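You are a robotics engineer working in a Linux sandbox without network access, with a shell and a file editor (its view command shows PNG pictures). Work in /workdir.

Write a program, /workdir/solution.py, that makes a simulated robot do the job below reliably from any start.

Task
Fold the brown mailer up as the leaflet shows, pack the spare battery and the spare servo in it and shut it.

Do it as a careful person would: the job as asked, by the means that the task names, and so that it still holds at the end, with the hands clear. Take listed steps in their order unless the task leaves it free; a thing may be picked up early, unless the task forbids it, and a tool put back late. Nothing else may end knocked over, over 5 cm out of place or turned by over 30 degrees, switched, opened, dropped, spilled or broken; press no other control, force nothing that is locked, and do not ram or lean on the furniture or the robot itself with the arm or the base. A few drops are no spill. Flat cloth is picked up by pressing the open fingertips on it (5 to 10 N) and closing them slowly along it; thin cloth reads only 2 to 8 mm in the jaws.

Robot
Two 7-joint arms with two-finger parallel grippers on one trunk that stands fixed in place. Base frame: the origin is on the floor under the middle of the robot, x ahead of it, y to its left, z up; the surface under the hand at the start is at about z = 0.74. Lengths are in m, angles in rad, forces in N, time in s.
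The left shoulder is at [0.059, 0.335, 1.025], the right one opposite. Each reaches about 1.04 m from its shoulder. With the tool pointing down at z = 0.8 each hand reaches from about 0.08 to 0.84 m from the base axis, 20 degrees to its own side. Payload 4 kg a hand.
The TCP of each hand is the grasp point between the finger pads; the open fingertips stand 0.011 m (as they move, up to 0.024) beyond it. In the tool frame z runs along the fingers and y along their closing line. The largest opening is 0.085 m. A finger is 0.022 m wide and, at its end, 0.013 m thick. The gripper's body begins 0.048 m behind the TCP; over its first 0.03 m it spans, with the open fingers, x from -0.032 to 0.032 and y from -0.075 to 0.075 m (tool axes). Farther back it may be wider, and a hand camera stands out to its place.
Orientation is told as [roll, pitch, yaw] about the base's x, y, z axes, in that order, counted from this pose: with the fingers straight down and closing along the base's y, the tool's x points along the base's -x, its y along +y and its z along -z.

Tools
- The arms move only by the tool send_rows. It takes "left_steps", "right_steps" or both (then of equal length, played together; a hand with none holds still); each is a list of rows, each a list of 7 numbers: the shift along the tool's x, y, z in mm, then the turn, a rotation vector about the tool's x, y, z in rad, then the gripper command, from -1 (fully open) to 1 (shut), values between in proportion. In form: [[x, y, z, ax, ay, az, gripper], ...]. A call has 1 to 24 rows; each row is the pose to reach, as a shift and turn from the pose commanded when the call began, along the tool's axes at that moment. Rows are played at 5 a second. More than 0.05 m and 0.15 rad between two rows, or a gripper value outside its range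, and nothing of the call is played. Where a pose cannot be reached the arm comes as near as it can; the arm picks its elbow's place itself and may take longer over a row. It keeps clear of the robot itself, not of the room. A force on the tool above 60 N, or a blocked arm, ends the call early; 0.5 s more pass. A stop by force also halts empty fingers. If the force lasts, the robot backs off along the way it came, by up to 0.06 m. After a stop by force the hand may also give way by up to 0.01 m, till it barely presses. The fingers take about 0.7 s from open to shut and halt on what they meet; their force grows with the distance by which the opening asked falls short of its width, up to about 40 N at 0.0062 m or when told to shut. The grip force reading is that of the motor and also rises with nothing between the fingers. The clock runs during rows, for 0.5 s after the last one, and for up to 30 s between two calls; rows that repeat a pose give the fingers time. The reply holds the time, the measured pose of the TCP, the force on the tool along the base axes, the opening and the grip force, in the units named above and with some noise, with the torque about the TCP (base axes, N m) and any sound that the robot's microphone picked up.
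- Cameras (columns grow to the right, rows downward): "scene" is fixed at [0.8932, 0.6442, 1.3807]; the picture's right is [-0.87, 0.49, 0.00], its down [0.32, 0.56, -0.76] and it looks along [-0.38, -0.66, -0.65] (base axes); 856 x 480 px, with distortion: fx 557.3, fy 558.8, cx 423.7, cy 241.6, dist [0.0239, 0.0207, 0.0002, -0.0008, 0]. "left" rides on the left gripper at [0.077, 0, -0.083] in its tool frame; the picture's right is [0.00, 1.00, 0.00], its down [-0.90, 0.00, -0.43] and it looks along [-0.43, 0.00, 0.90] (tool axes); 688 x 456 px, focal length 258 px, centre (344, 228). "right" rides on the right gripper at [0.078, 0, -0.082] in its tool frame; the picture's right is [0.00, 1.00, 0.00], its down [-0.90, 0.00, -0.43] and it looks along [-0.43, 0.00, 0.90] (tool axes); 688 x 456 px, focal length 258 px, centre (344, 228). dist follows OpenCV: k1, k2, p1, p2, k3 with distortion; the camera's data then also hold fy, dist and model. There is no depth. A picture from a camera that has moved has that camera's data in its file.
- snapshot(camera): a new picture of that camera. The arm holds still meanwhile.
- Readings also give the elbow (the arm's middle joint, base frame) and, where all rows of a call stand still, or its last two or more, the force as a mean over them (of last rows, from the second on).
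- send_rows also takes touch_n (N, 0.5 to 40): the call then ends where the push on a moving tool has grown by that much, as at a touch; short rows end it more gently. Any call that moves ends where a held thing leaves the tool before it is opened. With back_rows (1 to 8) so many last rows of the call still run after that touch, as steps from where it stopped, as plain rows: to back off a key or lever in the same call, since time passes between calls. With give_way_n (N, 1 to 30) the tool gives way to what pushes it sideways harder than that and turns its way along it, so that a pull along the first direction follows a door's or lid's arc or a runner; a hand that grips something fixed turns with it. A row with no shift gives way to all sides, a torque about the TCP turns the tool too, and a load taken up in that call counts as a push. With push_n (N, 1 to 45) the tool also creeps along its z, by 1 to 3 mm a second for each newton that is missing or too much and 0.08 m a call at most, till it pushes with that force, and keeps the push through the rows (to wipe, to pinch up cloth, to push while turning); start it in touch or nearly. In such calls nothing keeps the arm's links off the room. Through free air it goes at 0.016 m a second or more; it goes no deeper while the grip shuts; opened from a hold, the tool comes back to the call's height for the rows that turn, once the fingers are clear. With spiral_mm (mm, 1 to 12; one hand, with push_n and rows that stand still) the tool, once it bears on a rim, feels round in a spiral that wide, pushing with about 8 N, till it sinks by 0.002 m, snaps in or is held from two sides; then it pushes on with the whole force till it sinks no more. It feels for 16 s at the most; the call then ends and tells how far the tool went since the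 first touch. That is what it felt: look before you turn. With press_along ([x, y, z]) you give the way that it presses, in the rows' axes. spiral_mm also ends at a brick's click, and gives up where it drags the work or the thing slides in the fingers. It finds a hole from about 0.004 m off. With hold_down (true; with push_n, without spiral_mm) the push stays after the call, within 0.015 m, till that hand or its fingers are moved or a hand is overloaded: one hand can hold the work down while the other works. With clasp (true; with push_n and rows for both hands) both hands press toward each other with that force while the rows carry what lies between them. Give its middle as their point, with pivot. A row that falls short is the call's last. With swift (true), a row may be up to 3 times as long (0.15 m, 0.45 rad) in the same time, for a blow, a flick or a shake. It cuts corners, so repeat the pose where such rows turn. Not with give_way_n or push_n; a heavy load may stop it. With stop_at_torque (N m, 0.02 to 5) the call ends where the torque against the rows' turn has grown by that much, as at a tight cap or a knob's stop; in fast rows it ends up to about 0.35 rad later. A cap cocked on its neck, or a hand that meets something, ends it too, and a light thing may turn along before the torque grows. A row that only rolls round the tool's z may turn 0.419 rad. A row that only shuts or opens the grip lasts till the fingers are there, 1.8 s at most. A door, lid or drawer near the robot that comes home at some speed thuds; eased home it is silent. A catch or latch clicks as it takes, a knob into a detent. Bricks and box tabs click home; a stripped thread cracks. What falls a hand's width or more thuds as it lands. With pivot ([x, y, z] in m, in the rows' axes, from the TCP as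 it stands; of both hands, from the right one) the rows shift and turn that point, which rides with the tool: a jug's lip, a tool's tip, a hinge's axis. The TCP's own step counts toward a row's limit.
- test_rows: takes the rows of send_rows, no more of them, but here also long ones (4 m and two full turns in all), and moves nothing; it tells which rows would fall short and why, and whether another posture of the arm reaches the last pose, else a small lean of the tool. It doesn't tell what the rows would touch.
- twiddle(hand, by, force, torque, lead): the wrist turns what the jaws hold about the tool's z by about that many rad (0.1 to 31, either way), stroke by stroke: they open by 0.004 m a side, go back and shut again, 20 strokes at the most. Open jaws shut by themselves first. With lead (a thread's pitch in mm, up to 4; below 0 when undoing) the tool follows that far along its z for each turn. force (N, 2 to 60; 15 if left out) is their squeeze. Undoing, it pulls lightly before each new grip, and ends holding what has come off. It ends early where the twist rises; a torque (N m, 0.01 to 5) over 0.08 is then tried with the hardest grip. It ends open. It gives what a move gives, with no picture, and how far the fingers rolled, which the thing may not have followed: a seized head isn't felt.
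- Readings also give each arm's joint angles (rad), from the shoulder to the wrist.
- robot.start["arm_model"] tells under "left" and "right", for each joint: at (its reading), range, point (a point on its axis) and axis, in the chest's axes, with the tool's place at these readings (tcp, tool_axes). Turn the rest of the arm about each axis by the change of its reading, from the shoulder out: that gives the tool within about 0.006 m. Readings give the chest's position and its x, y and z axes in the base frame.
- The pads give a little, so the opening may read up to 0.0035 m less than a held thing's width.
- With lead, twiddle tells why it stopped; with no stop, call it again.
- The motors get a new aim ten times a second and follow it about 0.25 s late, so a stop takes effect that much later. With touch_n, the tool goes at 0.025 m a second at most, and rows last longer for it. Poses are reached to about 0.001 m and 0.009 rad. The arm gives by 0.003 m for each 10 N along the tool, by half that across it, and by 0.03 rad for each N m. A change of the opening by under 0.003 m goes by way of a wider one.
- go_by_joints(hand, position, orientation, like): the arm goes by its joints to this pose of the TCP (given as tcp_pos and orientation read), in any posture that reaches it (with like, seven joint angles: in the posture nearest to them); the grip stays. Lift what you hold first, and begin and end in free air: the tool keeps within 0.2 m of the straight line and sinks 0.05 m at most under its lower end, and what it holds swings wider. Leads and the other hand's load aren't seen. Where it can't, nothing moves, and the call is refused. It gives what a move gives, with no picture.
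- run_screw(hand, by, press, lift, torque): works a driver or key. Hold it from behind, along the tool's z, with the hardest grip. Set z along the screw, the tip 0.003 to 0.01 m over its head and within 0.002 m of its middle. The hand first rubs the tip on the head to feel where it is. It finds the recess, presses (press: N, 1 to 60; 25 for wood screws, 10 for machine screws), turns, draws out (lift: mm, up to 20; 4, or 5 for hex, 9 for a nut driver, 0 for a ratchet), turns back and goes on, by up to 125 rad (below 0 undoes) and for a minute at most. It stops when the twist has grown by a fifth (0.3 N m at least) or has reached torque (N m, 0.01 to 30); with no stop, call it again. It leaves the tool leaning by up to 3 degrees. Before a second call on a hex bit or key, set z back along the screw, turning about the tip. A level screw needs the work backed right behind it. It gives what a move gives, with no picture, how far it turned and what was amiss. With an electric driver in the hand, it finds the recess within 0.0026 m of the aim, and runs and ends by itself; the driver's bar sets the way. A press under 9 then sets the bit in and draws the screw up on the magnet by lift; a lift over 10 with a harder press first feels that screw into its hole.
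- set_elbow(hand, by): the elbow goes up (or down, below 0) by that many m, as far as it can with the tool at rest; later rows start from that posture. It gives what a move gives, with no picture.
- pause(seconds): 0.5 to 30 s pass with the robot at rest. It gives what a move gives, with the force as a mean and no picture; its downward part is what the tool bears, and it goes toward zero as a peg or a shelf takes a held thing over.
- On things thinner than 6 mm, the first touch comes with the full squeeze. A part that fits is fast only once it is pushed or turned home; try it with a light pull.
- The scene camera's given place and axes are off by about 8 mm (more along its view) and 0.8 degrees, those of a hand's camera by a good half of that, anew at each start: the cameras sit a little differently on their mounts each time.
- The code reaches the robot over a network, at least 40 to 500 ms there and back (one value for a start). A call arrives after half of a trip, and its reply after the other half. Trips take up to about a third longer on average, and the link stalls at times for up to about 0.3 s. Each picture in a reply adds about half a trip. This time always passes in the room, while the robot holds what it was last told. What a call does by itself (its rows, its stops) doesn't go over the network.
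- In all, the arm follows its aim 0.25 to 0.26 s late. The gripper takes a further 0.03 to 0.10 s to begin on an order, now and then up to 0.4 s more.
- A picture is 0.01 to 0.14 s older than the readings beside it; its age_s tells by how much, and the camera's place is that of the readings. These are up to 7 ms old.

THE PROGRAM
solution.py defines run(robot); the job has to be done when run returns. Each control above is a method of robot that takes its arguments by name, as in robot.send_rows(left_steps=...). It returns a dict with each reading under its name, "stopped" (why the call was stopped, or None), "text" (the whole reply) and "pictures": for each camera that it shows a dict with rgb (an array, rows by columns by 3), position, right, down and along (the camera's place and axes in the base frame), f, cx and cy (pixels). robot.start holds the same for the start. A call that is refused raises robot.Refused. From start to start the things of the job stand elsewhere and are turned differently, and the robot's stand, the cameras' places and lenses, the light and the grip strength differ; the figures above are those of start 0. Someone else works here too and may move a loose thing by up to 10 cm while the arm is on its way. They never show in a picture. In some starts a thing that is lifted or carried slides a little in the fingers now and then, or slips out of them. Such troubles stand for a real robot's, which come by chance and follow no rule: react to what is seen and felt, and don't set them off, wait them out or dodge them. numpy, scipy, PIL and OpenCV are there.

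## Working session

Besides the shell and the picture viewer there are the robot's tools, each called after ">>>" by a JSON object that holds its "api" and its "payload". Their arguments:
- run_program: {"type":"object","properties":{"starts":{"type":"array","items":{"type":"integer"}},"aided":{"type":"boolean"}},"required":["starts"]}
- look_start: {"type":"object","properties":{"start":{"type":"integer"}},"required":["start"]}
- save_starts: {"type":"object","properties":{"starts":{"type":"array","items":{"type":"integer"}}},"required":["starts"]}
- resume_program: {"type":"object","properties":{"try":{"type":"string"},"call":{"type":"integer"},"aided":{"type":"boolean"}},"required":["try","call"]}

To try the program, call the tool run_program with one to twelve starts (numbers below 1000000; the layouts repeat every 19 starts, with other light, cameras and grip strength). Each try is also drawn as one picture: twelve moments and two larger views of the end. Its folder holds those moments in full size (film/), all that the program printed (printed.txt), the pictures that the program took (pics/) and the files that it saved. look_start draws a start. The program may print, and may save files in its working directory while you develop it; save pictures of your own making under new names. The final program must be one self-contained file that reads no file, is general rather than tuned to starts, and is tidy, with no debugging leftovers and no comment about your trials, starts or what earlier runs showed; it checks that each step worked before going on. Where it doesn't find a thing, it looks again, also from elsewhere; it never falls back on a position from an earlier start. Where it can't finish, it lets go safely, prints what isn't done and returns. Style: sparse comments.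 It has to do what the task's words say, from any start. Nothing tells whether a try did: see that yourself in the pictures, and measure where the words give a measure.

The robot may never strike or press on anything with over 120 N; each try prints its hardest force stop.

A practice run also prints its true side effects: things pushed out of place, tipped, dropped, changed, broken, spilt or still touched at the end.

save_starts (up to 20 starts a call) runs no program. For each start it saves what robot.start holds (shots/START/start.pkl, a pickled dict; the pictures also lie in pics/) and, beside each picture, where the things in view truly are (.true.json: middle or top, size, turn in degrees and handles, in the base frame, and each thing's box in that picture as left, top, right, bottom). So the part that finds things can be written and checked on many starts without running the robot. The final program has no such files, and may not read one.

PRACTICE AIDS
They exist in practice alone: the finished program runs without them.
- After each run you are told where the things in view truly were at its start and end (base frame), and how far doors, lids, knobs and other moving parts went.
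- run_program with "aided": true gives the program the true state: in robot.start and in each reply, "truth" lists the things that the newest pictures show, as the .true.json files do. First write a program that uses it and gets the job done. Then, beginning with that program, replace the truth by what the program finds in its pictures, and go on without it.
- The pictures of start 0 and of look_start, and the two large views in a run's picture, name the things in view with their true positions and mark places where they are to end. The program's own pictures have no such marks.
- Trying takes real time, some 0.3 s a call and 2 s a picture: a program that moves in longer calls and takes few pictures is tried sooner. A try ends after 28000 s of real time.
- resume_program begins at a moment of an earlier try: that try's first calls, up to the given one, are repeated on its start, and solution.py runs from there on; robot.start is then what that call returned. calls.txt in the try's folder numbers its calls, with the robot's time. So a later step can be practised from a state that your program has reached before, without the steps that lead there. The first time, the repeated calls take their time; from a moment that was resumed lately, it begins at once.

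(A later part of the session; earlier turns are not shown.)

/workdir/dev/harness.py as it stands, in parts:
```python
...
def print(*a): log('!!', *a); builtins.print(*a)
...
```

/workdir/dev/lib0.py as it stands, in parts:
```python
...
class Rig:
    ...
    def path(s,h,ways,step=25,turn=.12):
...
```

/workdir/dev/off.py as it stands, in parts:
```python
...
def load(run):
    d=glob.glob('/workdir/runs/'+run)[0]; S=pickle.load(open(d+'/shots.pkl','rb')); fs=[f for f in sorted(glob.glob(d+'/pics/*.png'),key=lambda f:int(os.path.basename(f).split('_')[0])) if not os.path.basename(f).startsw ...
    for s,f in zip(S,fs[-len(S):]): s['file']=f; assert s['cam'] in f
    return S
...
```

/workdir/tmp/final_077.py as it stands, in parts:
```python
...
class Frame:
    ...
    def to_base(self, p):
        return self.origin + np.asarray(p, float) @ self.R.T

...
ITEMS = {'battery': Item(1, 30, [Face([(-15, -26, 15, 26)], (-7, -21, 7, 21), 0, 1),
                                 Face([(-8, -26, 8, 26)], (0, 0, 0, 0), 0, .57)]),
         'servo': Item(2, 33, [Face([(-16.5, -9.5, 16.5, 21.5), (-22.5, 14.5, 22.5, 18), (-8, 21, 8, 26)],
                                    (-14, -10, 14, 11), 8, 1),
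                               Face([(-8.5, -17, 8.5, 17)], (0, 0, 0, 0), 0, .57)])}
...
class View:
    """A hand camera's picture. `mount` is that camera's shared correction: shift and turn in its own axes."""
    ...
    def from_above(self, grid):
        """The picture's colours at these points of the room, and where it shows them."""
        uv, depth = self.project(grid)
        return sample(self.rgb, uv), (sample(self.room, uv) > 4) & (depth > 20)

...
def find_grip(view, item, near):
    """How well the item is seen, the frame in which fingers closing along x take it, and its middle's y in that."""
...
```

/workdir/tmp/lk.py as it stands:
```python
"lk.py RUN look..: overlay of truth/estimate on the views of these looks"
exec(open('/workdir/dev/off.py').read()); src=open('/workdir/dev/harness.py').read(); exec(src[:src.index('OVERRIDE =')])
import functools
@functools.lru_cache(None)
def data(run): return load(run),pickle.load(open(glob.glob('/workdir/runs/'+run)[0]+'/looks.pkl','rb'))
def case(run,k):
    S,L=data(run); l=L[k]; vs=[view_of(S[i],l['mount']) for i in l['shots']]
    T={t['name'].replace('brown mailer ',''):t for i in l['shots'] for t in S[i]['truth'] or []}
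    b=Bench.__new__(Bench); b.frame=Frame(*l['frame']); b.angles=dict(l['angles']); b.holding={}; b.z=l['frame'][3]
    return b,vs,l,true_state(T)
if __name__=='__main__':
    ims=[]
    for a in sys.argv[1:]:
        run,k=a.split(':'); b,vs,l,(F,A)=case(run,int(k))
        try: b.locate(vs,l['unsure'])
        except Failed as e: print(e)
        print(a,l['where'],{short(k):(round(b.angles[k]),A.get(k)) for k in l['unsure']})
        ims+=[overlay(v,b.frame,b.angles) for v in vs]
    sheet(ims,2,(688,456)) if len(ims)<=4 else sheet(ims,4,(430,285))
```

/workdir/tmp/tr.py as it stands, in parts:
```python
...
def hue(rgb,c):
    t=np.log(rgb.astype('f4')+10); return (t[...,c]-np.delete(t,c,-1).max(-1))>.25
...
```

>>> {"api": "run_program", "payload": {"starts": [314,315,316,317,318,319,320,321,322], "aided": false}}

```text
start 314: the program ran to its end; ended at 1008 s after 445 calls; force stops 0; side effects: none; picture: runs/078_start314/film.png
truly, at the start (base frame, m): brown mailer middle [0.308, 0.11, 0.741], turned -86.0 degrees; spare battery middle [0.344, -0.134, 0.748], turned 128.0 degrees; brown mailer inside top [0.312, 0.11, 0.743], turned -86.0 degrees; spare servo middle [0.422, -0.116, 0.749], turned 81.0 degrees; brown mailer left lid wing middle [0.447, 0.205, 0.741], turned to 0.0 degrees (shut 90.0, open 0.0); brown mailer tuck flap middle [0.52, 0.124, 0.741], turned to -0.0 degrees (shut 90.0, open 0.0); brown mailer left back ear middle [0.373, 0.209, 0.741], turned to 0.0 degrees (shut 90.0, open 0.0); brown mailer lid middle [0.452, 0.119, 0.741], turned to -0.0 degrees (shut 90.0, open 0.0); brown mailer left inner wall middle [0.298, 0.274, 0.741], turned to -0.0 degrees (shut 90.0, open 0.0); brown mailer left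 wall top middle [0.299, 0.245, 0.741], turned to -0.0 degrees (shut 90.0, open 0.0); brown mailer back wall middle [0.381, 0.115, 0.741], turned to -0.0 degrees (shut 90.0, open 0.0); brown mailer left outer wall middle [0.301, 0.215, 0.741], turned to -0.0 degrees (shut 90.0, open 0.0); brown mailer right inner wall middle [0.318, -0.053, 0.741], turned to -0.0 degrees (shut 90.0, open 0.0); mailer leaflet middle [0.759, 0.074, 0.873], turned -84.0 degrees; brown mailer right wall top middle [0.316, -0.025, 0.741], turned to -0.0 degrees (shut 90.0, open 0.0); brown mailer right lid wing middle [0.458, 0.034, 0.741], turned to 0.0 degrees (shut 90.0, open 0.0)
truly, at the end (base frame, m): brown mailer middle [0.464, 0.017, 0.741], turned -90.0 degrees; brown mailer left wall top middle [0.464, 0.092, 0.794], turned to 94.0 degrees (shut 90.0, open 0.0); brown mailer right wall top middle [0.463, -0.058, 0.794], turned to 93.9 degrees (shut 90.0, open 0.0); brown mailer left outer wall middle [0.464, 0.096, 0.768], turned to 89.5 degrees (shut 90.0, open 0.0); brown mailer right outer wall middle [0.463, -0.061, 0.768], turned to 89.5 degrees (shut 90.0, open 0.0); brown mailer left lid wing middle [0.465, 0.082, 0.774], turned to 95.7 degrees (shut 90.0, open 0.0); brown mailer left inner wall middle [0.464, 0.089, 0.768], turned to 85.2 degrees (shut 90.0, open 0.0); brown mailer right lid wing middle [0.464, -0.048, 0.774], turned to 96.0 degrees (shut 90.0, open 0.0); brown mailer right inner wall middle [0.463, -0.054, 0.768], turned to 85.3 degrees (shut 90.0, open 0.0); brown mailer lid middle [0.464, 0.017, 0.793], turned to 91.1 degrees (shut 90.0, open 0.0); brown mailer front wall middle [0.417, 0.018, 0.768], turned to 89.1 degrees (shut 90.0, open 0.0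); brown mailer back wall middle [0.51, 0.017, 0.768], turned to 91.3 degrees (shut 90.0, open 0.0); red plug middle [0.584, -0.353, 0.746], turned 0.0 degrees; yellow plug middle [0.643, -0.351, 0.746], turned 0.0 degrees; mailer leaflet middle [0.759, 0.074, 0.873], turned -84.0 degrees; plug-in relay middle [0.348, 0.568, 0.755], turned -97.0 degrees
truly, parts that move: brown mailer left lid wing turns from 90 (shut) to 0 (open) degrees: 0 at the start, 0 to 162.4 on the way, 95.7 at the end; brown mailer tuck flap turns from 90 (shut) to 0 (open) degrees: -0 at the start, -33.7 to 102.7 on the way, 88.4 at the end; brown mailer left back ear turns from 90 (shut) to 0 (open) degrees: 0 at the start, -0.5 to 158.3 on the way, 89.4 at the end; brown mailer lid turns from 90 (shut) to 0 (open) degrees: -0 at the start, -3.4 to 91.5 on the way, 91.1 at the end; brown mailer left inner wall turns from 90 (shut) to 0 (open) degrees: -0 at the start, -0 to 110.2 on the way, 85.2 at the end; brown mailer left wall top turns from 90 (shut) to 0 (open) degrees: -0 at the start, -0 to 94.8 on the way, 94 at the end; brown mailer back wall turns from 90 (shut) to 0 (open) degrees: -0 at the start, -0 to 133.9 on the way, 91.3 at the end; brown mailer left outer wall turns from 90 (shut) to 0 (open) degrees: -0 at the start, -0.2 to 90.7 on the way, 89.5 at the end
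raising the front wall: the servo slipped out
The mailer is folded, packed and shut.

start 315: the program ran to its end; ended at 1050 s after 416 calls; force stops 0; side effects: none; picture: runs/078_start315/film.png
truly, at the start (base frame, m): brown mailer middle [0.448, 0.18, 0.741], turned -113.0 degrees; spare battery middle [0.478, -0.064, 0.748], turned -105.0 degrees; brown mailer inside top [0.452, 0.178, 0.743], turned -113.0 degrees; spare servo middle [0.477, -0.156, 0.749], turned 72.0 degrees; brown mailer left outer wall middle [0.489, 0.277, 0.741], turned to -0.0 degrees (shut 90.0, open 0.0); brown mailer left wall top middle [0.501, 0.304, 0.741], turned to -0.0 degrees (shut 90.0, open 0.0); brown mailer left back ear middle [0.551, 0.239, 0.741], turned to 0.0 degrees (shut 90.0, open 0.0); brown mailer right lid wing middle [0.547, 0.044, 0.741], turned to 0.0 degrees (shut 90.0, open 0.0); brown mailer left front ear middle [0.419, 0.295, 0.741], turned to -0.0 degrees (shut 90.0, open 0.0); brown mailer left inner wall middle [0.512, 0.331, 0.741], turned to -0.0 degrees (shut 90.0, open 0.0); brown mailer back wall middle [0.515, 0.151, 0.741], turned to -0.0 degrees (shut 90.0, open 0.0); brown mailer front wall middle [0.381, 0.208, 0.741], turned to 0.0 degrees (shut 90.0, open 0.0); brown mailer right back ear middle [0.476, 0.065, 0.741], turned to 0.0 degrees (shut 90.0, open 0.0); brown mailer left lid wing middle [0.615, 0.202, 0.741], turned to 0.0 degrees (shut 90.0, open 0.0); brown mailer lid middle [0.581, 0.123, 0.741], turned to -0.0 degrees (shut 90.0, open 0.0); brown mailer right inner wall middle [0.384, 0.029, 0.741], turned to -0.0 degrees (shut 90.0, open 0.0)
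truly, at the end (base frame, m): brown mailer left wall top middle [0.465, 0.092, 0.794], turned to 94.0 degrees (shut 90.0, open 0.0); brown mailer right wall top middle [0.457, -0.059, 0.794], turned to 93.6 degrees (shut 90.0, open 0.0); brown mailer left outer wall middle [0.465, 0.095, 0.768], turned to 89.5 degrees (shut 90.0, open 0.0); brown mailer right outer wall middle [0.457, -0.062, 0.768], turned to 89.5 degrees (shut 90.0, open 0.0); brown mailer left lid wing middle [0.465, 0.081, 0.774], turned to 97.3 degrees (shut 90.0, open 0.0); brown mailer left inner wall middle [0.464, 0.088, 0.768], turned to 85.2 degrees (shut 90.0, open 0.0); brown mailer right lid wing middle [0.458, -0.049, 0.774], turned to 93.2 degrees (shut 90.0, open 0.0); brown mailer right inner wall middle [0.457, -0.055, 0.768], turned to 85.6 degrees (shut 90.0, open 0.0); brown mailer lid middle [0.461, 0.017, 0.793], turned to 91.0 degrees (shut 90.0, open 0.0); brown mailer front wall middle [0.414, 0.019, 0.768], turned to 89.0 degrees (shut 90.0, open 0.0); brown mailer tuck flap middle [0.417, 0.019, 0.768], turned to 88.5 degrees (shut 90.0, open 0.0); brown mailer back wall middle [0.506, 0.014, 0.768], turned to 91.4 degrees (shut 90.0, open 0.0); red plug middle [0.684, -0.353, 0.746], turned 0.0 degrees; push-on knob middle [0.378, 0.567, 0.748], turned -94.0 degrees; plug-in relay middle [0.448, 0.567, 0.755], turned -97.0 degrees
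truly, parts that move: brown mailer left outer wall turns from 90 (shut) to 0 (open) degrees: -0 at the start, -0.2 to 90.7 on the way, 89.5 at the end; brown mailer left wall top turns from 90 (shut) to 0 (open) degrees: -0 at the start, -0 to 94.8 on the way, 94 at the end; brown mailer left back ear turns from 90 (shut) to 0 (open) degrees: 0 at the start, -0.3 to 158.4 on the way, 89.4 at the end; brown mailer right lid wing turns from 90 (shut) to 0 (open) degrees: 0 at the start, 0 to 158.5 on the way, 93.2 at the end; brown mailer left front ear turns from 90 (shut) to 0 (open) degrees: -0 at the start, -21.9 to 165.8 on the way, 89.4 at the end; brown mailer left inner wall turns from 90 (shut) to 0 (open) degrees: -0 at the start, -0 to 111 on the way, 85.2 at the end; brown mailer back wall turns from 90 (shut) to 0 (open) degrees: -0 at the start, -0 to 132.8 on the way, 91.4 at the end; brown mailer front wall turns from 90 (shut) to 0 (open) degrees: 0 at the start, 0 to 144.1 on the way, 89 at the end
The mailer is folded, packed and shut.

start 316: the program ran to its end; ended at 1002 s after 420 calls; force stops 0; side effects: none; picture: runs/078_start316/film.png
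truly, at the start (base frame, m): brown mailer middle [0.492, 0.153, 0.741], turned -64.0 degrees; spare battery middle [0.541, -0.124, 0.748], turned -129.0 degrees; brown mailer inside top [0.496, 0.155, 0.743], turned -64.0 degrees; spare servo middle [0.386, -0.077, 0.749], turned -43.0 degrees; brown mailer left back ear middle [0.514, 0.27, 0.741], turned to 0.0 degrees (shut 90.0, open 0.0); brown mailer left lid wing middle [0.583, 0.295, 0.741], turned to 0.0 degrees (shut 90.0, open 0.0); brown mailer left inner wall middle [0.419, 0.3, 0.741], turned to -0.0 degrees (shut 90.0, open 0.0); brown mailer left wall top middle [0.432, 0.274, 0.741], turned to -0.0 degrees (shut 90.0, open 0.0); brown mailer left outer wall middle [0.445, 0.247, 0.741], turned to -0.0 degrees (shut 90.0, open 0.0); brown mailer lid middle [0.621, 0.218, 0.741], turned to -0.0 degrees (shut 90.0, open 0.0); brown mailer back wall middle [0.558, 0.186, 0.741], turned to -0.0 degrees (shut 90.0, open 0.0); brown mailer tuck flap middle [0.682, 0.248, 0.741], turned to -0.0 degrees (shut 90.0, open 0.0); brown mailer left front ear middle [0.386, 0.206, 0.741], turned to -0.0 degrees (shut 90.0, open 0.0); plug-in relay middle [0.448, 0.567, 0.755], turned -97.0 degrees; brown mailer right front ear middle [0.47, 0.037, 0.741], turned to -0.0 degrees (shut 90.0, open 0.0); brown mailer front wall middle [0.427, 0.121, 0.741], turned to 0.0 degrees (shut 90.0, open 0.0)
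truly, at the end (base frame, m): brown mailer middle [0.464, 0.022, 0.741], turned -89.0 degrees; brown mailer left wall top middle [0.463, 0.097, 0.794], turned to 94.0 degrees (shut 90.0, open 0.0); brown mailer right wall top middle [0.466, -0.053, 0.794], turned to 93.9 degrees (shut 90.0, open 0.0); brown mailer left outer wall middle [0.462, 0.1, 0.768], turned to 89.5 degrees (shut 90.0, open 0.0); brown mailer right outer wall middle [0.466, -0.057, 0.768], turned to 89.5 degrees (shut 90.0, open 0.0); brown mailer left lid wing middle [0.464, 0.087, 0.774], turned to 96.4 degrees (shut 90.0, open 0.0); brown mailer left inner wall middle [0.463, 0.093, 0.768], turned to 85.2 degrees (shut 90.0, open 0.0); brown mailer right lid wing middle [0.466, -0.043, 0.774], turned to 96.0 degrees (shut 90.0, open 0.0); brown mailer right inner wall middle [0.466, -0.05, 0.768], turned to 85.4 degrees (shut 90.0, open 0.0); brown mailer lid middle [0.464, 0.022, 0.793], turned to 90.9 degrees (shut 90.0, open 0.0); brown mailer front wall middle [0.417, 0.021, 0.768], turned to 89.0 degrees (shut 90.0, open 0.0); brown mailer back wall middle [0.51, 0.023, 0.768], turned to 91.4 degrees (shut 90.0, open 0.0); red plug middle [0.684, -0.353, 0.746], turned 0.0 degrees; push-on knob middle [0.378, 0.567, 0.748], turned -94.0 degrees; plug-in relay middle [0.448, 0.567, 0.755], turned -97.0 degrees
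truly, parts that move: brown mailer left back ear turns from 90 (shut) to 0 (open) degrees: 0 at the start, 0 to 157.4 on the way, 89.4 at the end; brown mailer left lid wing turns from 90 (shut) to 0 (open) degrees: 0 at the start, 0 to 163.1 on the way, 96.4 at the end; brown mailer left inner wall turns from 90 (shut) to 0 (open) degrees: -0 at the start, -0 to 110.7 on the way, 85.2 at the end; brown mailer left wall top turns from 90 (shut) to 0 (open) degrees: -0 at the start, -0 to 95.2 on the way, 94 at the end; brown mailer left outer wall turns from 90 (shut) to 0 (open) degrees: -0 at the start, -0.2 to 90.7 on the way, 89.5 at the end; brown mailer lid turns from 90 (shut) to 0 (open) degrees: -0 at the start, -3.6 to 91.5 on the way, 90.9 at the end; brown mailer back wall turns from 90 (shut) to 0 (open) degrees: -0 at the start, -0.1 to 133.5 on the way, 91.4 at the end; brown mailer tuck flap turns from 90 (shut) to 0 (open) degrees: -0 at the start, -32.6 to 104.2 on the way, 88.6 at the end
The mailer is folded, packed and shut.

start 317: the program ran to its end; ended at 943 s after 416 calls; force stops 0; side effects: none; picture: runs/078_start317/film.png
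truly, at the start (base frame, m): brown mailer middle [0.354, 0.158, 0.741], turned -79.0 degrees; spare battery middle [0.413, -0.128, 0.748], turned 61.0 degrees; brown mailer inside top [0.358, 0.159, 0.743], turned -79.0 degrees; spare servo middle [0.312, -0.148, 0.749], turned -131.0 degrees; brown mailer right inner wall middle [0.384, -0.003, 0.741], turned to -0.0 degrees (shut 90.0, open 0.0); mailer leaflet middle [0.708, 0.226, 0.873], turned -77.0 degrees; brown mailer left lid wing middle [0.481, 0.269, 0.741], turned to 0.0 degrees (shut 90.0, open 0.0); brown mailer right wall top middle [0.379, 0.025, 0.741], turned to -0.0 degrees (shut 90.0, open 0.0); brown mailer right back ear middle [0.442, 0.078, 0.741], turned to 0.0 degrees (shut 90.0, open 0.0); brown mailer right lid wing middle [0.512, 0.1, 0.741], turned to 0.0 degrees (shut 90.0, open 0.0); brown mailer left back ear middle [0.407, 0.264, 0.741], turned to 0.0 degrees (shut 90.0, open 0.0); red plug middle [0.584, -0.353, 0.746], turned 0.0 degrees; brown mailer right outer wall middle [0.374, 0.055, 0.741], turned to -0.0 degrees (shut 90.0, open 0.0); brown mailer tuck flap middle [0.563, 0.197, 0.741], turned to -0.0 degrees (shut 90.0, open 0.0); brown mailer lid middle [0.497, 0.184, 0.741], turned to -0.0 degrees (shut 90.0, open 0.0); yellow plug middle [0.643, -0.351, 0.746], turned 0.0 degrees
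truly, at the end (base frame, m): brown mailer middle [0.458, 0.017, 0.741], turned -89.0 degrees; brown mailer left wall top middle [0.457, 0.092, 0.794], turned to 94.1 degrees (shut 90.0, open 0.0); brown mailer right wall top middle [0.46, -0.058, 0.794], turned to 94.0 degrees (shut 90.0, open 0.0); brown mailer left outer wall middle [0.456, 0.096, 0.768], turned to 89.5 degrees (shut 90.0, open 0.0); brown mailer right outer wall middle [0.46, -0.061, 0.768], turned to 89.5 degrees (shut 90.0, open 0.0); brown mailer left lid wing middle [0.458, 0.082, 0.774], turned to 95.7 degrees (shut 90.0, open 0.0); brown mailer left inner wall middle [0.457, 0.089, 0.768], turned to 85.1 degrees (shut 90.0, open 0.0); brown mailer right lid wing middle [0.461, -0.048, 0.774], turned to 96.2 degrees (shut 90.0, open 0.0); brown mailer right inner wall middle [0.46, -0.054, 0.768], turned to 85.2 degrees (shut 90.0, open 0.0); brown mailer lid middle [0.459, 0.017, 0.792], turned to 91.2 degrees (shut 90.0, open 0.0); brown mailer front wall middle [0.412, 0.016, 0.768], turned to 89.0 degrees (shut 90.0, open 0.0); brown mailer back wall middle [0.504, 0.018, 0.768], turned to 91.4 degrees (shut 90.0, open 0.0); red plug middle [0.584, -0.353, 0.746], turned 0.0 degrees; mailer leaflet middle [0.708, 0.226, 0.873], turned -77.0 degrees; yellow plug middle [0.643, -0.351, 0.746], turned 0.0 degrees; plug-in relay middle [0.348, 0.567, 0.755], turned -97.0 degrees
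truly, parts that move: brown mailer right inner wall turns from 90 (shut) to 0 (open) degrees: -0 at the start, -0 to 109.7 on the way, 85.2 at the end; brown mailer left lid wing turns from 90 (shut) to 0 (open) degrees: 0 at the start, 0 to 162.4 on the way, 95.7 at the end; brown mailer right wall top turns from 90 (shut) to 0 (open) degrees: -0 at the start, -0.3 to 98.1 on the way, 94 at the end; brown mailer right back ear turns from 90 (shut) to 0 (open) degrees: 0 at the start, 0 to 156.1 on the way, 89.4 at the end; brown mailer right lid wing turns from 90 (shut) to 0 (open) degrees: 0 at the start, 0 to 163.9 on the way, 96.2 at the end; brown mailer left back ear turns from 90 (shut) to 0 (open) degrees: 0 at the start, -0.5 to 158.7 on the way, 89.4 at the end; brown mailer right outer wall turns from 90 (shut) to 0 (open) degrees: -0 at the start, -1.6 to 90.6 on the way, 89.5 at the end; brown mailer tuck flap turns from 90 (shut) to 0 (open) degrees: -0 at the start, -34.1 to 105.3 on the way, 88.3 at the end
The mailer is folded, packed and shut.

start 318: the program ran to its end; ended at 958 s after 397 calls; force stops 0; side effects: none; picture: runs/078_start318/film.png
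truly, at the start (base frame, m): brown mailer middle [0.351, 0.024, 0.741], turned -106.0 degrees; spare battery middle [0.368, -0.174, 0.748], turned -65.0 degrees; brown mailer inside top [0.355, 0.023, 0.743], turned -106.0 degrees; spare servo middle [0.526, -0.267, 0.749], turned 147.0 degrees; mailer leaflet middle [0.737, 0.072, 0.873], turned -89.0 degrees; red plug middle [0.634, -0.403, 0.746], turned 0.0 degrees; brown mailer right lid wing middle [0.466, -0.099, 0.741], turned to 0.0 degrees (shut 90.0, open 0.0); brown mailer left lid wing middle [0.514, 0.066, 0.741], turned to 0.0 degrees (shut 90.0, open 0.0); yellow plug middle [0.693, -0.401, 0.746], turned 0.0 degrees; brown mailer lid middle [0.49, -0.016, 0.741], turned to -0.0 degrees (shut 90.0, open 0.0); brown mailer left back ear middle [0.446, 0.095, 0.741], turned to 0.0 degrees (shut 90.0, open 0.0); brown mailer tuck flap middle [0.555, -0.035, 0.741], turned to -0.0 degrees (shut 90.0, open 0.0); brown mailer back wall middle [0.422, 0.004, 0.741], turned to -0.0 degrees (shut 90.0, open 0.0); brown mailer right back ear middle [0.394, -0.087, 0.741], turned to 0.0 degrees (shut 90.0, open 0.0); blue plug middle [0.753, -0.401, 0.746], turned 0.0 degrees; brown mailer left outer wall middle [0.381, 0.125, 0.741], turned to -0.0 degrees (shut 90.0, open 0.0)
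truly, at the end (base frame, m): brown mailer middle [0.462, 0.02, 0.741], turned -89.0 degrees; brown mailer left wall top middle [0.461, 0.096, 0.794], turned to 93.8 degrees (shut 90.0, open 0.0); brown mailer right wall top middle [0.463, -0.055, 0.794], turned to 93.9 degrees (shut 90.0, open 0.0); brown mailer left outer wall middle [0.461, 0.099, 0.768], turned to 89.5 degrees (shut 90.0, open 0.0); brown mailer right outer wall middle [0.463, -0.058, 0.768], turned to 89.5 degrees (shut 90.0, open 0.0); brown mailer left lid wing middle [0.462, 0.086, 0.774], turned to 95.5 degrees (shut 90.0, open 0.0); brown mailer left inner wall middle [0.461, 0.092, 0.768], turned to 85.5 degrees (shut 90.0, open 0.0); brown mailer right lid wing middle [0.463, -0.044, 0.774], turned to 96.7 degrees (shut 90.0, open 0.0); brown mailer right inner wall middle [0.462, -0.051, 0.768], turned to 85.3 degrees (shut 90.0, open 0.0); brown mailer lid middle [0.462, 0.02, 0.793], turned to 90.8 degrees (shut 90.0, open 0.0); brown mailer front wall middle [0.415, 0.02, 0.768], turned to 89.0 degrees (shut 90.0, open 0.0); brown mailer back wall middle [0.508, 0.021, 0.768], turned to 91.4 degrees (shut 90.0, open 0.0); plug-in relay middle [0.398, 0.517, 0.755], turned -97.0 degrees; push-on knob middle [0.328, 0.517, 0.748], turned -94.0 degrees; mailer leaflet middle [0.737, 0.072, 0.873], turned -89.0 degrees; red plug middle [0.634, -0.403, 0.746], turned 0.0 degrees
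truly, parts that move: brown mailer right lid wing turns from 90 (shut) to 0 (open) degrees: 0 at the start, 0 to 163.4 on the way, 96.7 at the end; brown mailer left lid wing turns from 90 (shut) to 0 (open) degrees: 0 at the start, 0 to 161.9 on the way, 95.5 at the end; brown mailer lid turns from 90 (shut) to 0 (open) degrees: -0 at the start, -1 to 91.5 on the way, 90.8 at the end; brown mailer left back ear turns from 90 (shut) to 0 (open) degrees: 0 at the start, 0 to 158.7 on the way, 89.4 at the end; brown mailer tuck flap turns from 90 (shut) to 0 (open) degrees: -0 at the start, -33.6 to 103.7 on the way, 88.7 at the end; brown mailer back wall turns from 90 (shut) to 0 (open) degrees: -0 at the start, -0 to 133.9 on the way, 91.4 at the end; brown mailer right back ear turns from 90 (shut) to 0 (open) degrees: 0 at the start, 0 to 155.8 on the way, 89.4 at the end; brown mailer left outer wall turns from 90 (shut) to 0 (open) degrees: -0 at the start, -0.2 to 90.7 on the way, 89.5 at the end
The mailer is folded, packed and shut.

start 319: the program ran to its end; ended at 934 s after 424 calls; force stops 0; side effects: none; picture: runs/078_start319/film.png
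truly, at the start (base frame, m): brown mailer middle [0.383, 0.183, 0.741], turned -82.0 degrees; spare battery middle [0.327, -0.045, 0.748], turned 50.0 degrees; brown mailer inside top [0.387, 0.184, 0.743], turned -82.0 degrees; spare servo middle [0.488, -0.01, 0.749], turned -177.0 degrees; brown mailer left lid wing middle [0.515, 0.288, 0.741], turned to 0.0 degrees (shut 90.0, open 0.0); brown mailer left back ear middle [0.441, 0.287, 0.741], turned to 0.0 degrees (shut 90.0, open 0.0); brown mailer left inner wall middle [0.361, 0.345, 0.741], turned to -0.0 degrees (shut 90.0, open 0.0); brown mailer left wall top middle [0.365, 0.317, 0.741], turned to -0.0 degrees (shut 90.0, open 0.0); brown mailer lid middle [0.526, 0.202, 0.741], turned to -0.0 degrees (shut 90.0, open 0.0); brown mailer tuck flap middle [0.593, 0.212, 0.741], turned to -0.0 degrees (shut 90.0, open 0.0); brown mailer left outer wall middle [0.369, 0.287, 0.741], turned to -0.0 degrees (shut 90.0, open 0.0); mailer leaflet middle [0.749, 0.223, 0.873], turned -99.0 degrees; brown mailer back wall middle [0.455, 0.193, 0.741], turned to -0.0 degrees (shut 90.0, open 0.0); brown mailer left front ear middle [0.299, 0.267, 0.741], turned to -0.0 degrees (shut 90.0, open 0.0); plug-in relay middle [0.398, 0.617, 0.755], turned -97.0 degrees; brown mailer right inner wall middle [0.405, 0.021, 0.741], turned to -0.0 degrees (shut 90.0, open 0.0)
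truly, at the end (base frame, m): brown mailer middle [0.461, 0.018, 0.741], turned -86.0 degrees; brown mailer left wall top middle [0.456, 0.093, 0.794], turned to 94.0 degrees (shut 90.0, open 0.0); brown mailer right wall top middle [0.466, -0.057, 0.794], turned to 93.5 degrees (shut 90.0, open 0.0); brown mailer left outer wall middle [0.455, 0.097, 0.768], turned to 89.5 degrees (shut 90.0, open 0.0); brown mailer left lid wing middle [0.458, 0.082, 0.774], turned to 98.3 degrees (shut 90.0, open 0.0); brown mailer left inner wall middle [0.456, 0.09, 0.768], turned to 85.2 degrees (shut 90.0, open 0.0); brown mailer right outer wall middle [0.466, -0.06, 0.768], turned to 89.5 degrees (shut 90.0, open 0.0); brown mailer right lid wing middle [0.466, -0.046, 0.774], turned to 97.8 degrees (shut 90.0, open 0.0); brown mailer right inner wall middle [0.466, -0.053, 0.768], turned to 85.7 degrees (shut 90.0, open 0.0); brown mailer lid middle [0.461, 0.018, 0.792], turned to 91.2 degrees (shut 90.0, open 0.0); brown mailer front wall middle [0.414, 0.015, 0.768], turned to 89.0 degrees (shut 90.0, open 0.0); brown mailer tuck flap middle [0.417, 0.015, 0.767], turned to 88.3 degrees (shut 90.0, open 0.0); brown mailer back wall middle [0.507, 0.021, 0.768], turned to 91.4 degrees (shut 90.0, open 0.0); red plug middle [0.634, -0.303, 0.746], turned 0.0 degrees; mailer leaflet middle [0.749, 0.223, 0.873], turned -99.0 degrees; yellow plug middle [0.693, -0.301, 0.746], turned 0.0 degrees
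truly, parts that move: brown mailer left lid wing turns from 90 (shut) to 0 (open) degrees: 0 at the start, 0 to 167.1 on the way, 98.3 at the end; brown mailer left back ear turns from 90 (shut) to 0 (open) degrees: 0 at the start, -0.2 to 159.1 on the way, 89.4 at the end; brown mailer left inner wall turns from 90 (shut) to 0 (open) degrees: -0 at the start, -0 to 111.4 on the way, 85.2 at the end; brown mailer left wall top turns from 90 (shut) to 0 (open) degrees: -0 at the start, -0 to 94.9 on the way, 94 at the end; brown mailer lid turns from 90 (shut) to 0 (open) degrees: -0 at the start, -2.6 to 93.2 on the way, 91.2 at the end; brown mailer tuck flap turns from 90 (shut) to 0 (open) degrees: -0 at the start, -33.8 to 103.5 on the way, 88.3 at the end; brown mailer left outer wall turns from 90 (shut) to 0 (open) degrees: -0 at the start, -0.2 to 90.7 on the way, 89.5 at the end; brown mailer back wall turns from 90 (shut) to 0 (open) degrees: -0 at the start, -0 to 134.2 on the way, 91.4 at the end
The mailer is folded, packed and shut.

start 320: the program ran to its end; ended at 924 s after 413 calls; force stops 0; side effects: none; picture: runs/078_start320/film.png
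truly, at the start (base frame, m): brown mailer middle [0.46, 0.121, 0.741], turned -97.0 degrees; spare battery middle [0.61, -0.096, 0.748], turned -108.0 degrees; brown mailer inside top [0.464, 0.121, 0.743], turned -97.0 degrees; spare servo middle [0.468, -0.167, 0.749], turned -28.0 degrees; brown mailer left inner wall middle [0.481, 0.284, 0.741], turned to -0.0 degrees (shut 90.0, open 0.0); brown mailer left wall top middle [0.477, 0.255, 0.741], turned to -0.0 degrees (shut 90.0, open 0.0); brown mailer left back ear middle [0.543, 0.206, 0.741], turned to 0.0 degrees (shut 90.0, open 0.0); brown mailer left outer wall middle [0.473, 0.226, 0.741], turned to -0.0 degrees (shut 90.0, open 0.0); brown mailer left lid wing middle [0.614, 0.188, 0.741], turned to 0.0 degrees (shut 90.0, open 0.0); brown mailer left front ear middle [0.401, 0.225, 0.741], turned to -0.0 degrees (shut 90.0, open 0.0); brown mailer back wall middle [0.532, 0.112, 0.741], turned to -0.0 degrees (shut 90.0, open 0.0); brown mailer lid middle [0.603, 0.103, 0.741], turned to -0.0 degrees (shut 90.0, open 0.0); brown mailer front wall middle [0.388, 0.131, 0.741], turned to 0.0 degrees (shut 90.0, open 0.0); mailer leaflet middle [0.792, 0.117, 0.873], turned -93.0 degrees; brown mailer tuck flap middle [0.67, 0.094, 0.741], turned to -0.0 degrees (shut 90.0, open 0.0); brown mailer right inner wall middle [0.438, -0.041, 0.741], turned to -0.0 degrees (shut 90.0, open 0.0)
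truly, at the end (base frame, m): brown mailer middle [0.454, 0.017, 0.741], turned -88.0 degrees; brown mailer left wall top middle [0.451, 0.092, 0.794], turned to 94.0 degrees (shut 90.0, open 0.0); brown mailer right wall top middle [0.457, -0.058, 0.794], turned to 94.0 degrees (shut 90.0, open 0.0); brown mailer left outer wall middle [0.45, 0.096, 0.768], turned to 89.5 degrees (shut 90.0, open 0.0); brown mailer left lid wing middle [0.452, 0.082, 0.774], turned to 97.6 degrees (shut 90.0, open 0.0); brown mailer right outer wall middle [0.457, -0.061, 0.768], turned to 89.5 degrees (shut 90.0, open 0.0); brown mailer left inner wall middle [0.451, 0.089, 0.768], turned to 85.2 degrees (shut 90.0, open 0.0); brown mailer right lid wing middle [0.457, -0.047, 0.774], turned to 97.6 degrees (shut 90.0, open 0.0); brown mailer right inner wall middle [0.457, -0.054, 0.768], turned to 85.2 degrees (shut 90.0, open 0.0); brown mailer lid middle [0.454, 0.017, 0.793], turned to 90.7 degrees (shut 90.0, open 0.0); brown mailer front wall middle [0.407, 0.015, 0.768], turned to 89.0 degrees (shut 90.0, open 0.0); brown mailer back wall middle [0.499, 0.019, 0.768], turned to 91.4 degrees (shut 90.0, open 0.0); red plug middle [0.684, -0.353, 0.746], turned 0.0 degrees; push-on knob middle [0.378, 0.567, 0.748], turned -94.0 degrees; plug-in relay middle [0.448, 0.568, 0.755], turned -97.0 degrees; mailer leaflet middle [0.792, 0.117, 0.873], turned -93.0 degrees
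truly, parts that move: brown mailer left inner wall turns from 90 (shut) to 0 (open) degrees: -0 at the start, -0 to 110.5 on the way, 85.2 at the end; brown mailer left wall top turns from 90 (shut) to 0 (open) degrees: -0 at the start, -0 to 94.6 on the way, 94 at the end; brown mailer left back ear turns from 90 (shut) to 0 (open) degrees: 0 at the start, 0 to 159.4 on the way, 89.4 at the end; brown mailer left outer wall turns from 90 (shut) to 0 (open) degrees: -0 at the start, -0.2 to 90.7 on the way, 89.5 at the end; brown mailer left lid wing turns from 90 (shut) to 0 (open) degrees: 0 at the start, 0 to 167.5 on the way, 97.6 at the end; brown mailer left front ear turns from 90 (shut) to 0 (open) degrees: -0 at the start, -21.7 to 166.3 on the way, 89.5 at the end; brown mailer back wall turns from 90 (shut) to 0 (open) degrees: -0 at the start, -0 to 133.2 on the way, 91.4 at the end; brown mailer lid turns from 90 (shut) to 0 (open) degrees: -0 at the start, -2.8 to 91.5 on the way, 90.7 at the end
The mailer is folded, packed and shut.

start 321: the program ran to its end; ended at 938 s after 438 calls; force stops 0; side effects: none; picture: runs/078_start321/film.png
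truly, at the start (base frame, m): brown mailer middle [0.458, 0.196, 0.741], turned -124.0 degrees; spare battery middle [0.358, -0.143, 0.748], turned -23.0 degrees; brown mailer inside top [0.461, 0.194, 0.743], turned -124.0 degrees; spare servo middle [0.318, -0.059, 0.749], turned -160.0 degrees; brown mailer left front ear middle [0.451, 0.315, 0.741], turned to -0.0 degrees (shut 90.0, open 0.0); brown mailer left wall top middle [0.532, 0.308, 0.741], turned to -0.0 degrees (shut 90.0, open 0.0); brown mailer left outer wall middle [0.516, 0.284, 0.741], turned to -0.0 degrees (shut 90.0, open 0.0); brown mailer left inner wall middle [0.548, 0.333, 0.741], turned to -0.0 degrees (shut 90.0, open 0.0); brown mailer front wall middle [0.397, 0.237, 0.741], turned to 0.0 degrees (shut 90.0, open 0.0); brown mailer left back ear middle [0.57, 0.235, 0.741], turned to 0.0 degrees (shut 90.0, open 0.0); brown mailer right lid wing middle [0.53, 0.045, 0.741], turned to 0.0 degrees (shut 90.0, open 0.0); brown mailer back wall middle [0.518, 0.156, 0.741], turned to -0.0 degrees (shut 90.0, open 0.0); brown mailer left lid wing middle [0.626, 0.188, 0.741], turned to 0.0 degrees (shut 90.0, open 0.0); brown mailer right back ear middle [0.464, 0.078, 0.741], turned to 0.0 degrees (shut 90.0, open 0.0); brown mailer right front ear middle [0.346, 0.157, 0.741], turned to -0.0 degrees (shut 90.0, open 0.0); brown mailer tuck flap middle [0.634, 0.079, 0.741], turned to -0.0 degrees (shut 90.0, open 0.0)
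truly, at the end (base frame, m): brown mailer middle [0.458, 0.017, 0.741], turned -90.0 degrees; brown mailer right wall top middle [0.458, -0.058, 0.794], turned to 93.8 degrees (shut 90.0, open 0.0); brown mailer left wall top middle [0.458, 0.093, 0.794], turned to 94.0 degrees (shut 90.0, open 0.0); brown mailer right outer wall middle [0.458, -0.061, 0.768], turned to 89.5 degrees (shut 90.0, open 0.0); brown mailer left outer wall middle [0.458, 0.096, 0.768], turned to 89.5 degrees (shut 90.0, open 0.0); brown mailer right lid wing middle [0.459, -0.047, 0.774], turned to 97.6 degrees (shut 90.0, open 0.0); brown mailer left lid wing middle [0.459, 0.082, 0.774], turned to 95.9 degrees (shut 90.0, open 0.0); brown mailer right inner wall middle [0.458, -0.054, 0.768], turned to 85.4 degrees (shut 90.0, open 0.0); brown mailer left inner wall middle [0.458, 0.089, 0.768], turned to 85.2 degrees (shut 90.0, open 0.0); brown mailer lid middle [0.458, 0.017, 0.793], turned to 90.9 degrees (shut 90.0, open 0.0); brown mailer front wall middle [0.411, 0.017, 0.768], turned to 89.0 degrees (shut 90.0, open 0.0); brown mailer tuck flap middle [0.414, 0.017, 0.768], turned to 88.6 degrees (shut 90.0, open 0.0); brown mailer back wall middle [0.504, 0.018, 0.768], turned to 91.4 degrees (shut 90.0, open 0.0); red plug middle [0.634, -0.303, 0.746], turned 0.0 degrees; yellow plug middle [0.693, -0.301, 0.746], turned 0.0 degrees; mailer leaflet middle [0.795, 0.164, 0.873], turned -85.0 degrees
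truly, parts that move: brown mailer left front ear turns from 90 (shut) to 0 (open) degrees: -0 at the start, -23.8 to 163.7 on the way, 89.4 at the end; brown mailer left wall top turns from 90 (shut) to 0 (open) degrees: -0 at the start, -0 to 94.5 on the way, 94 at the end; brown mailer left outer wall turns from 90 (shut) to 0 (open) degrees: -0 at the start, -0.2 to 90.8 on the way, 89.5 at the end; brown mailer left inner wall turns from 90 (shut) to 0 (open) degrees: -0 at the start, -0 to 109.7 on the way, 85.2 at the end; brown mailer front wall turns from 90 (shut) to 0 (open) degrees: 0 at the start, 0 to 144.8 on the way, 89 at the end; brown mailer left back ear turns from 90 (shut) to 0 (open) degrees: 0 at the start, -0.1 to 158.4 on the way, 89.4 at the end; brown mailer right lid wing turns from 90 (shut) to 0 (open) degrees: 0 at the start, 0 to 165.6 on the way, 97.6 at the end; brown mailer back wall turns from 90 (shut) to 0 (open) degrees: -0 at the start, -0 to 133.2 on the way, 91.4 at the end
raising the front wall: the servo slipped out
The mailer is folded, packed and shut.

start 322: the program ran to its end; ended at 902 s after 405 calls; force stops 0; side effects: none; picture: runs/078_start322/film.png
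truly, at the start (base frame, m): brown mailer middle [0.322, -0.01, 0.741], turned -124.0 degrees; spare battery middle [0.336, -0.24, 0.748], turned -69.0 degrees; brown mailer inside top [0.325, -0.012, 0.743], turned -124.0 degrees; spare servo middle [0.341, -0.321, 0.749], turned -61.0 degrees; brown mailer back wall middle [0.383, -0.051, 0.741], turned to -0.0 degrees (shut 90.0, open 0.0); brown mailer left back ear middle [0.434, 0.029, 0.741], turned to 0.0 degrees (shut 90.0, open 0.0); brown mailer left outer wall middle [0.38, 0.077, 0.741], turned to -0.0 degrees (shut 90.0, open 0.0); brown mailer left wall top middle [0.397, 0.102, 0.741], turned to -0.0 degrees (shut 90.0, open 0.0); brown mailer lid middle [0.442, -0.091, 0.741], turned to -0.0 degrees (shut 90.0, open 0.0); brown mailer left lid wing middle [0.49, -0.019, 0.741], turned to 0.0 degrees (shut 90.0, open 0.0); brown mailer front wall middle [0.262, 0.03, 0.741], turned to 0.0 degrees (shut 90.0, open 0.0); brown mailer left front ear middle [0.315, 0.108, 0.741], turned to -0.0 degrees (shut 90.0, open 0.0); brown mailer left inner wall middle [0.413, 0.126, 0.741], turned to -0.0 degrees (shut 90.0, open 0.0); brown mailer right back ear middle [0.329, -0.129, 0.741], turned to 0.0 degrees (shut 90.0, open 0.0); brown mailer right outer wall middle [0.264, -0.097, 0.741], turned to -0.0 degrees (shut 90.0, open 0.0); brown mailer right lid wing middle [0.394, -0.162, 0.741], turned to 0.0 degrees (shut 90.0, open 0.0)
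truly, at the end (base frame, m): brown mailer middle [0.461, 0.02, 0.741], turned -89.0 degrees; brown mailer left wall top middle [0.459, 0.095, 0.794], turned to 94.0 degrees (shut 90.0, open 0.0); brown mailer right wall top middle [0.462, -0.056, 0.794], turned to 93.9 degrees (shut 90.0, open 0.0); brown mailer left outer wall middle [0.459, 0.098, 0.768], turned to 89.5 degrees (shut 90.0, open 0.0); brown mailer left lid wing middle [0.46, 0.084, 0.774], turned to 97.1 degrees (shut 90.0, open 0.0); brown mailer left inner wall middle [0.459, 0.091, 0.768], turned to 85.2 degrees (shut 90.0, open 0.0); brown mailer right outer wall middle [0.462, -0.059, 0.768], turned to 89.5 degrees (shut 90.0, open 0.0); brown mailer right lid wing middle [0.463, -0.046, 0.774], turned to 94.7 degrees (shut 90.0, open 0.0); brown mailer right inner wall middle [0.462, -0.052, 0.768], turned to 85.3 degrees (shut 90.0, open 0.0); brown mailer lid middle [0.461, 0.02, 0.792], turned to 91.2 degrees (shut 90.0, open 0.0); brown mailer front wall middle [0.414, 0.019, 0.768], turned to 89.0 degrees (shut 90.0, open 0.0); brown mailer back wall middle [0.506, 0.02, 0.768], turned to 91.4 degrees (shut 90.0, open 0.0); plug-in relay middle [0.348, 0.467, 0.755], turned -97.0 degrees; mailer leaflet middle [0.708, 0.107, 0.873], turned -89.0 degrees; push-on knob middle [0.278, 0.467, 0.748], turned -94.0 degrees; plug-in relay middle [0.348, 0.532, 0.755], turned -93.0 degrees
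truly, parts that move: brown mailer back wall turns from 90 (shut) to 0 (open) degrees: -0 at the start, -0.1 to 133.9 on the way, 91.4 at the end; brown mailer left back ear turns from 90 (shut) to 0 (open) degrees: 0 at the start, 0 to 159.5 on the way, 89.4 at the end; brown mailer left outer wall turns from 90 (shut) to 0 (open) degrees: -0 at the start, -0.2 to 90.6 on the way, 89.5 at the end; brown mailer left wall top turns from 90 (shut) to 0 (open) degrees: -0 at the start, -0 to 94.4 on the way, 94 at the end; brown mailer lid turns from 90 (shut) to 0 (open) degrees: -0 at the start, -2.9 to 91.5 on the way, 91.2 at the end; brown mailer left lid wing turns from 90 (shut) to 0 (open) degrees: 0 at the start, 0 to 164.1 on the way, 97.1 at the end; brown mailer front wall turns from 90 (shut) to 0 (open) degrees: 0 at the start, 0 to 145.7 on the way, 89 at the end; brown mailer left front ear turns from 90 (shut) to 0 (open) degrees: -0 at the start, -26.5 to 163.8 on the way, 89.4 at the end
The mailer is folded, packed and shut.
```

```bash
cd /workdir; python tmp/cs.py '078_*'; cp tmp/a.png tmp/b.png; cat > tmp/g307.py <<'EOF'
import sys,json,cv2,numpy as np,glob
sys.path.insert(0,'/workdir')
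import importlib.util
sp=importlib.util.spec_from_file_location('S',sys.argv[1]);S=importlib.util.module_from_spec(sp);sp.loader.exec_module(S)
run,item,x,y=sys.argv[2],sys.argv[3],float(sys.argv[4]),float(sys.argv[5])
tiles=[]
for n in sys.argv[6:]:
    p=f'/workdir/runs/{run}/pics/{n}'
    j=json.load(open(p+'.json')); j['rgb']=cv2.imread(p+'.png')[...,::-1]
    v=S.View(j,1,np.zeros(6),[])
    near=np.array([x,y,752.])
    sc,fr,off=S.find_grip(v,item,near)
    print(n,round(sc,2),fr.origin.round(),fr.yaw,off)
    u=np.arange(-60,60,.4); g=near+np.stack([*np.meshgrid(u,u),np.full((len(u),len(u)),3)],-1)
    rgb,_=v.from_above(g); im=np.ascontiguousarray(np.clip(rgb,0,255).astype('u1')[...,::-1])
    h=(S.hue(rgb,S.ITEMS[item].channel)*255).astype('u1')
    P=lambda q:tuple(np.round((fr.to_base(q)[:2]-near[:2]+60)/.4).astype(int).tolist())
    for s in(1,-1): cv2.line(im,P((s*27,-11,0)),P((s*27,11,0)),(0,0,255),2)
    cv2.line(im,P((0,0,0)),P((0,20,0)),(0,255,255),1)
    cv2.putText(im,f'{n} {sc:.2f}',(4,16),0,.5,(0,255,255),1,cv2.LINE_AA)
    tiles.append(np.vstack([im,np.dstack([h]*3)]))
cv2.imwrite('/workdir/tmp/a.png',np.hstack(tiles))
EOF
python tmp/g307.py tmp/final_077.py 077_start307 servo 287 -48 032_right 036_right 039_right 058_right 084_right
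```

```text
032_right 0.24 [288. -61. 740.] 315 0
036_right 0.22 [302. -52. 740.] 351 0
039_right 0.43 [296. -80. 740.] 33 8
058_right 0.3 [275. -42. 740.] 249 8
084_right 0.4 [270. -32. 740.] 267 8
```

View /workdir/tmp/a.png

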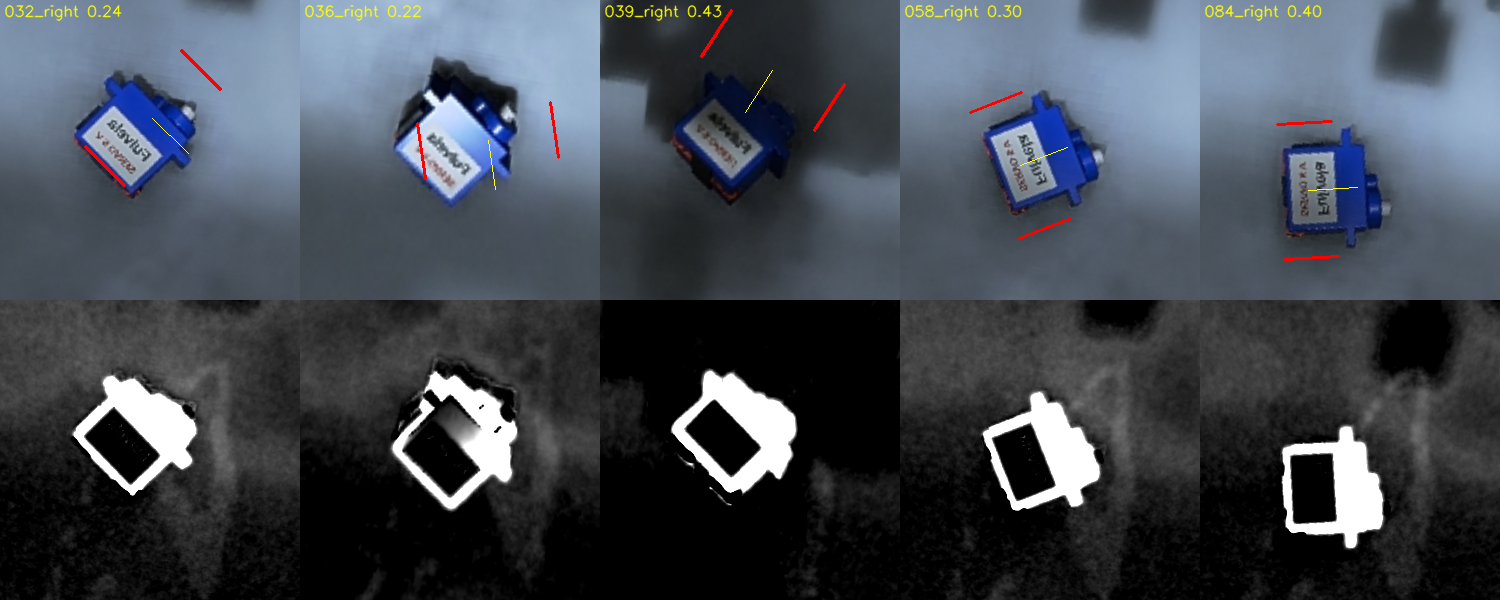

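View /workdir/tmp/b.png

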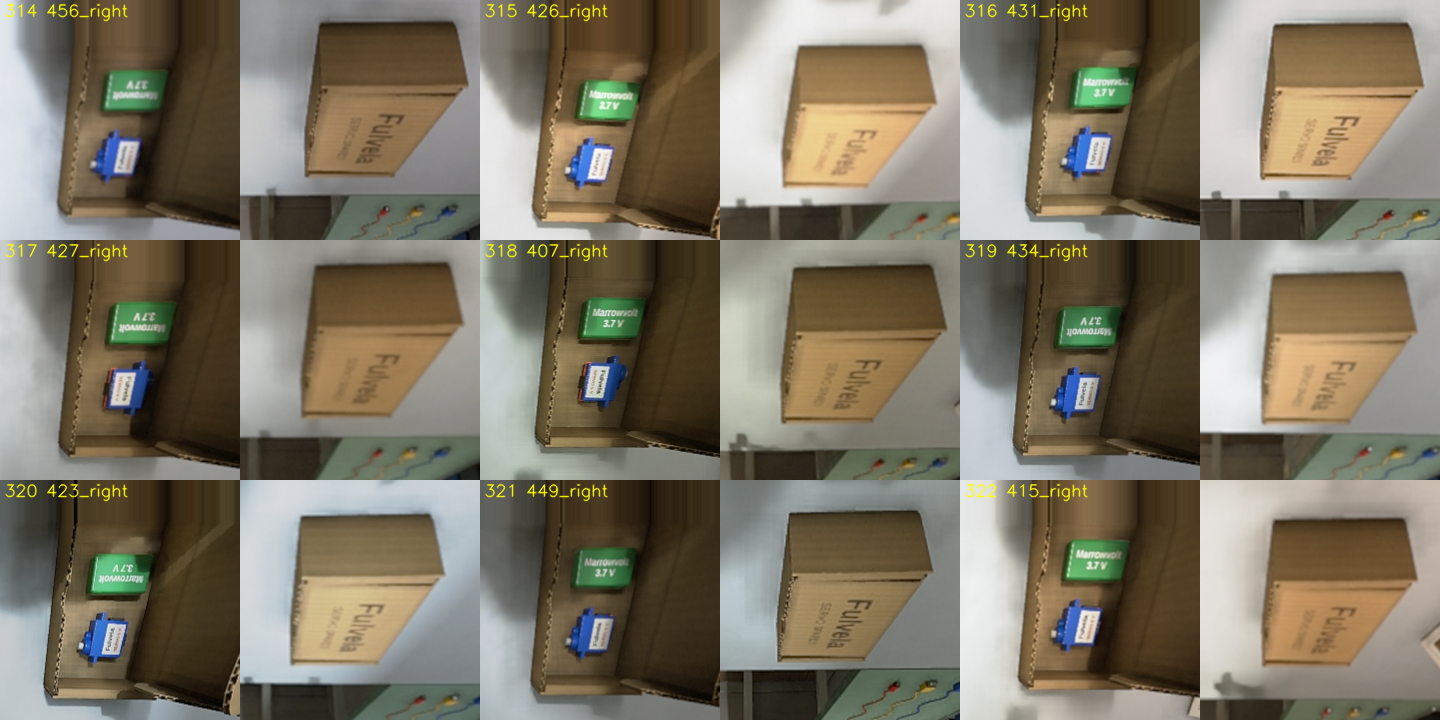

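```bash
cd /workdir && ls shots | wc -l && ls shots | tr '\n' ' ' && ls shots/0 shots/0/pics 2>/dev/null; ls runs | awk -F_ '{print $1}' | uniq -c | tail -14; for d in runs/069_start76 runs/073* runs/075_start190 runs/076_start193; do echo $d $(ls $d/pics 2>/dev/null | wc -l); done; cat tmp/gs.py | head -50
```

```text
19
0 1 10 11 12 13 14 15 16 17 18 2 3 4 5 6 7 8 9 shots/0:
pics
start.pkl

shots/0/pics:
000_left.json
000_left.png
000_left.true.json
000_right.json
000_right.png
000_right.true.json
000_scene.json
000_scene.png
000_scene.true.json
      1 065
      1 066
     12 067
      1 068
     12 069
      2 070
      1 071
     12 072
      4 073
      2 074
     12 075
     12 076
     10 077
      9 078
runs/069_start76 60
runs/073_start100 312
runs/073_start102 288
runs/073_start104 336
runs/073_start88 288
runs/075_start190 300
runs/076_start193 328
exec(open('/workdir/tmp/lk.py').read().split("if __name__")[0])
for d in sorted(sum((glob.glob('/workdir/runs/'+g) for g in sys.argv[1:]),[])):
    run=os.path.basename(d); S,L=data(run); out=[]
    for k,l in enumerate(L):
        if not l['where'].startswith('peer'): continue
        b,vs,l,(F,A)=case(run,k); s=S[l['shots'][0]]
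        for item in ITEMS:
            t=thing(s['truth'],'spare '+item); P=find_packed(vs[0],item,b.frame)
            if t and abs(b.frame.from_base(V(*t['centre'])*1000)[:2]).max()<70:
                c=V(*t['centre'])*1000; out.append('%s%d/%.0f/%.0f/%.0f'%(item[0],len(P),norm((b.frame.to_base(P.mean(0))-c)[:2]),abs(P[:,0]).max(),P[:,1].min()))
            else: out.append('[no %s %d]'%(item[0],len(P)))
    print(run[-3:],' '.join(out),flush=True)
```

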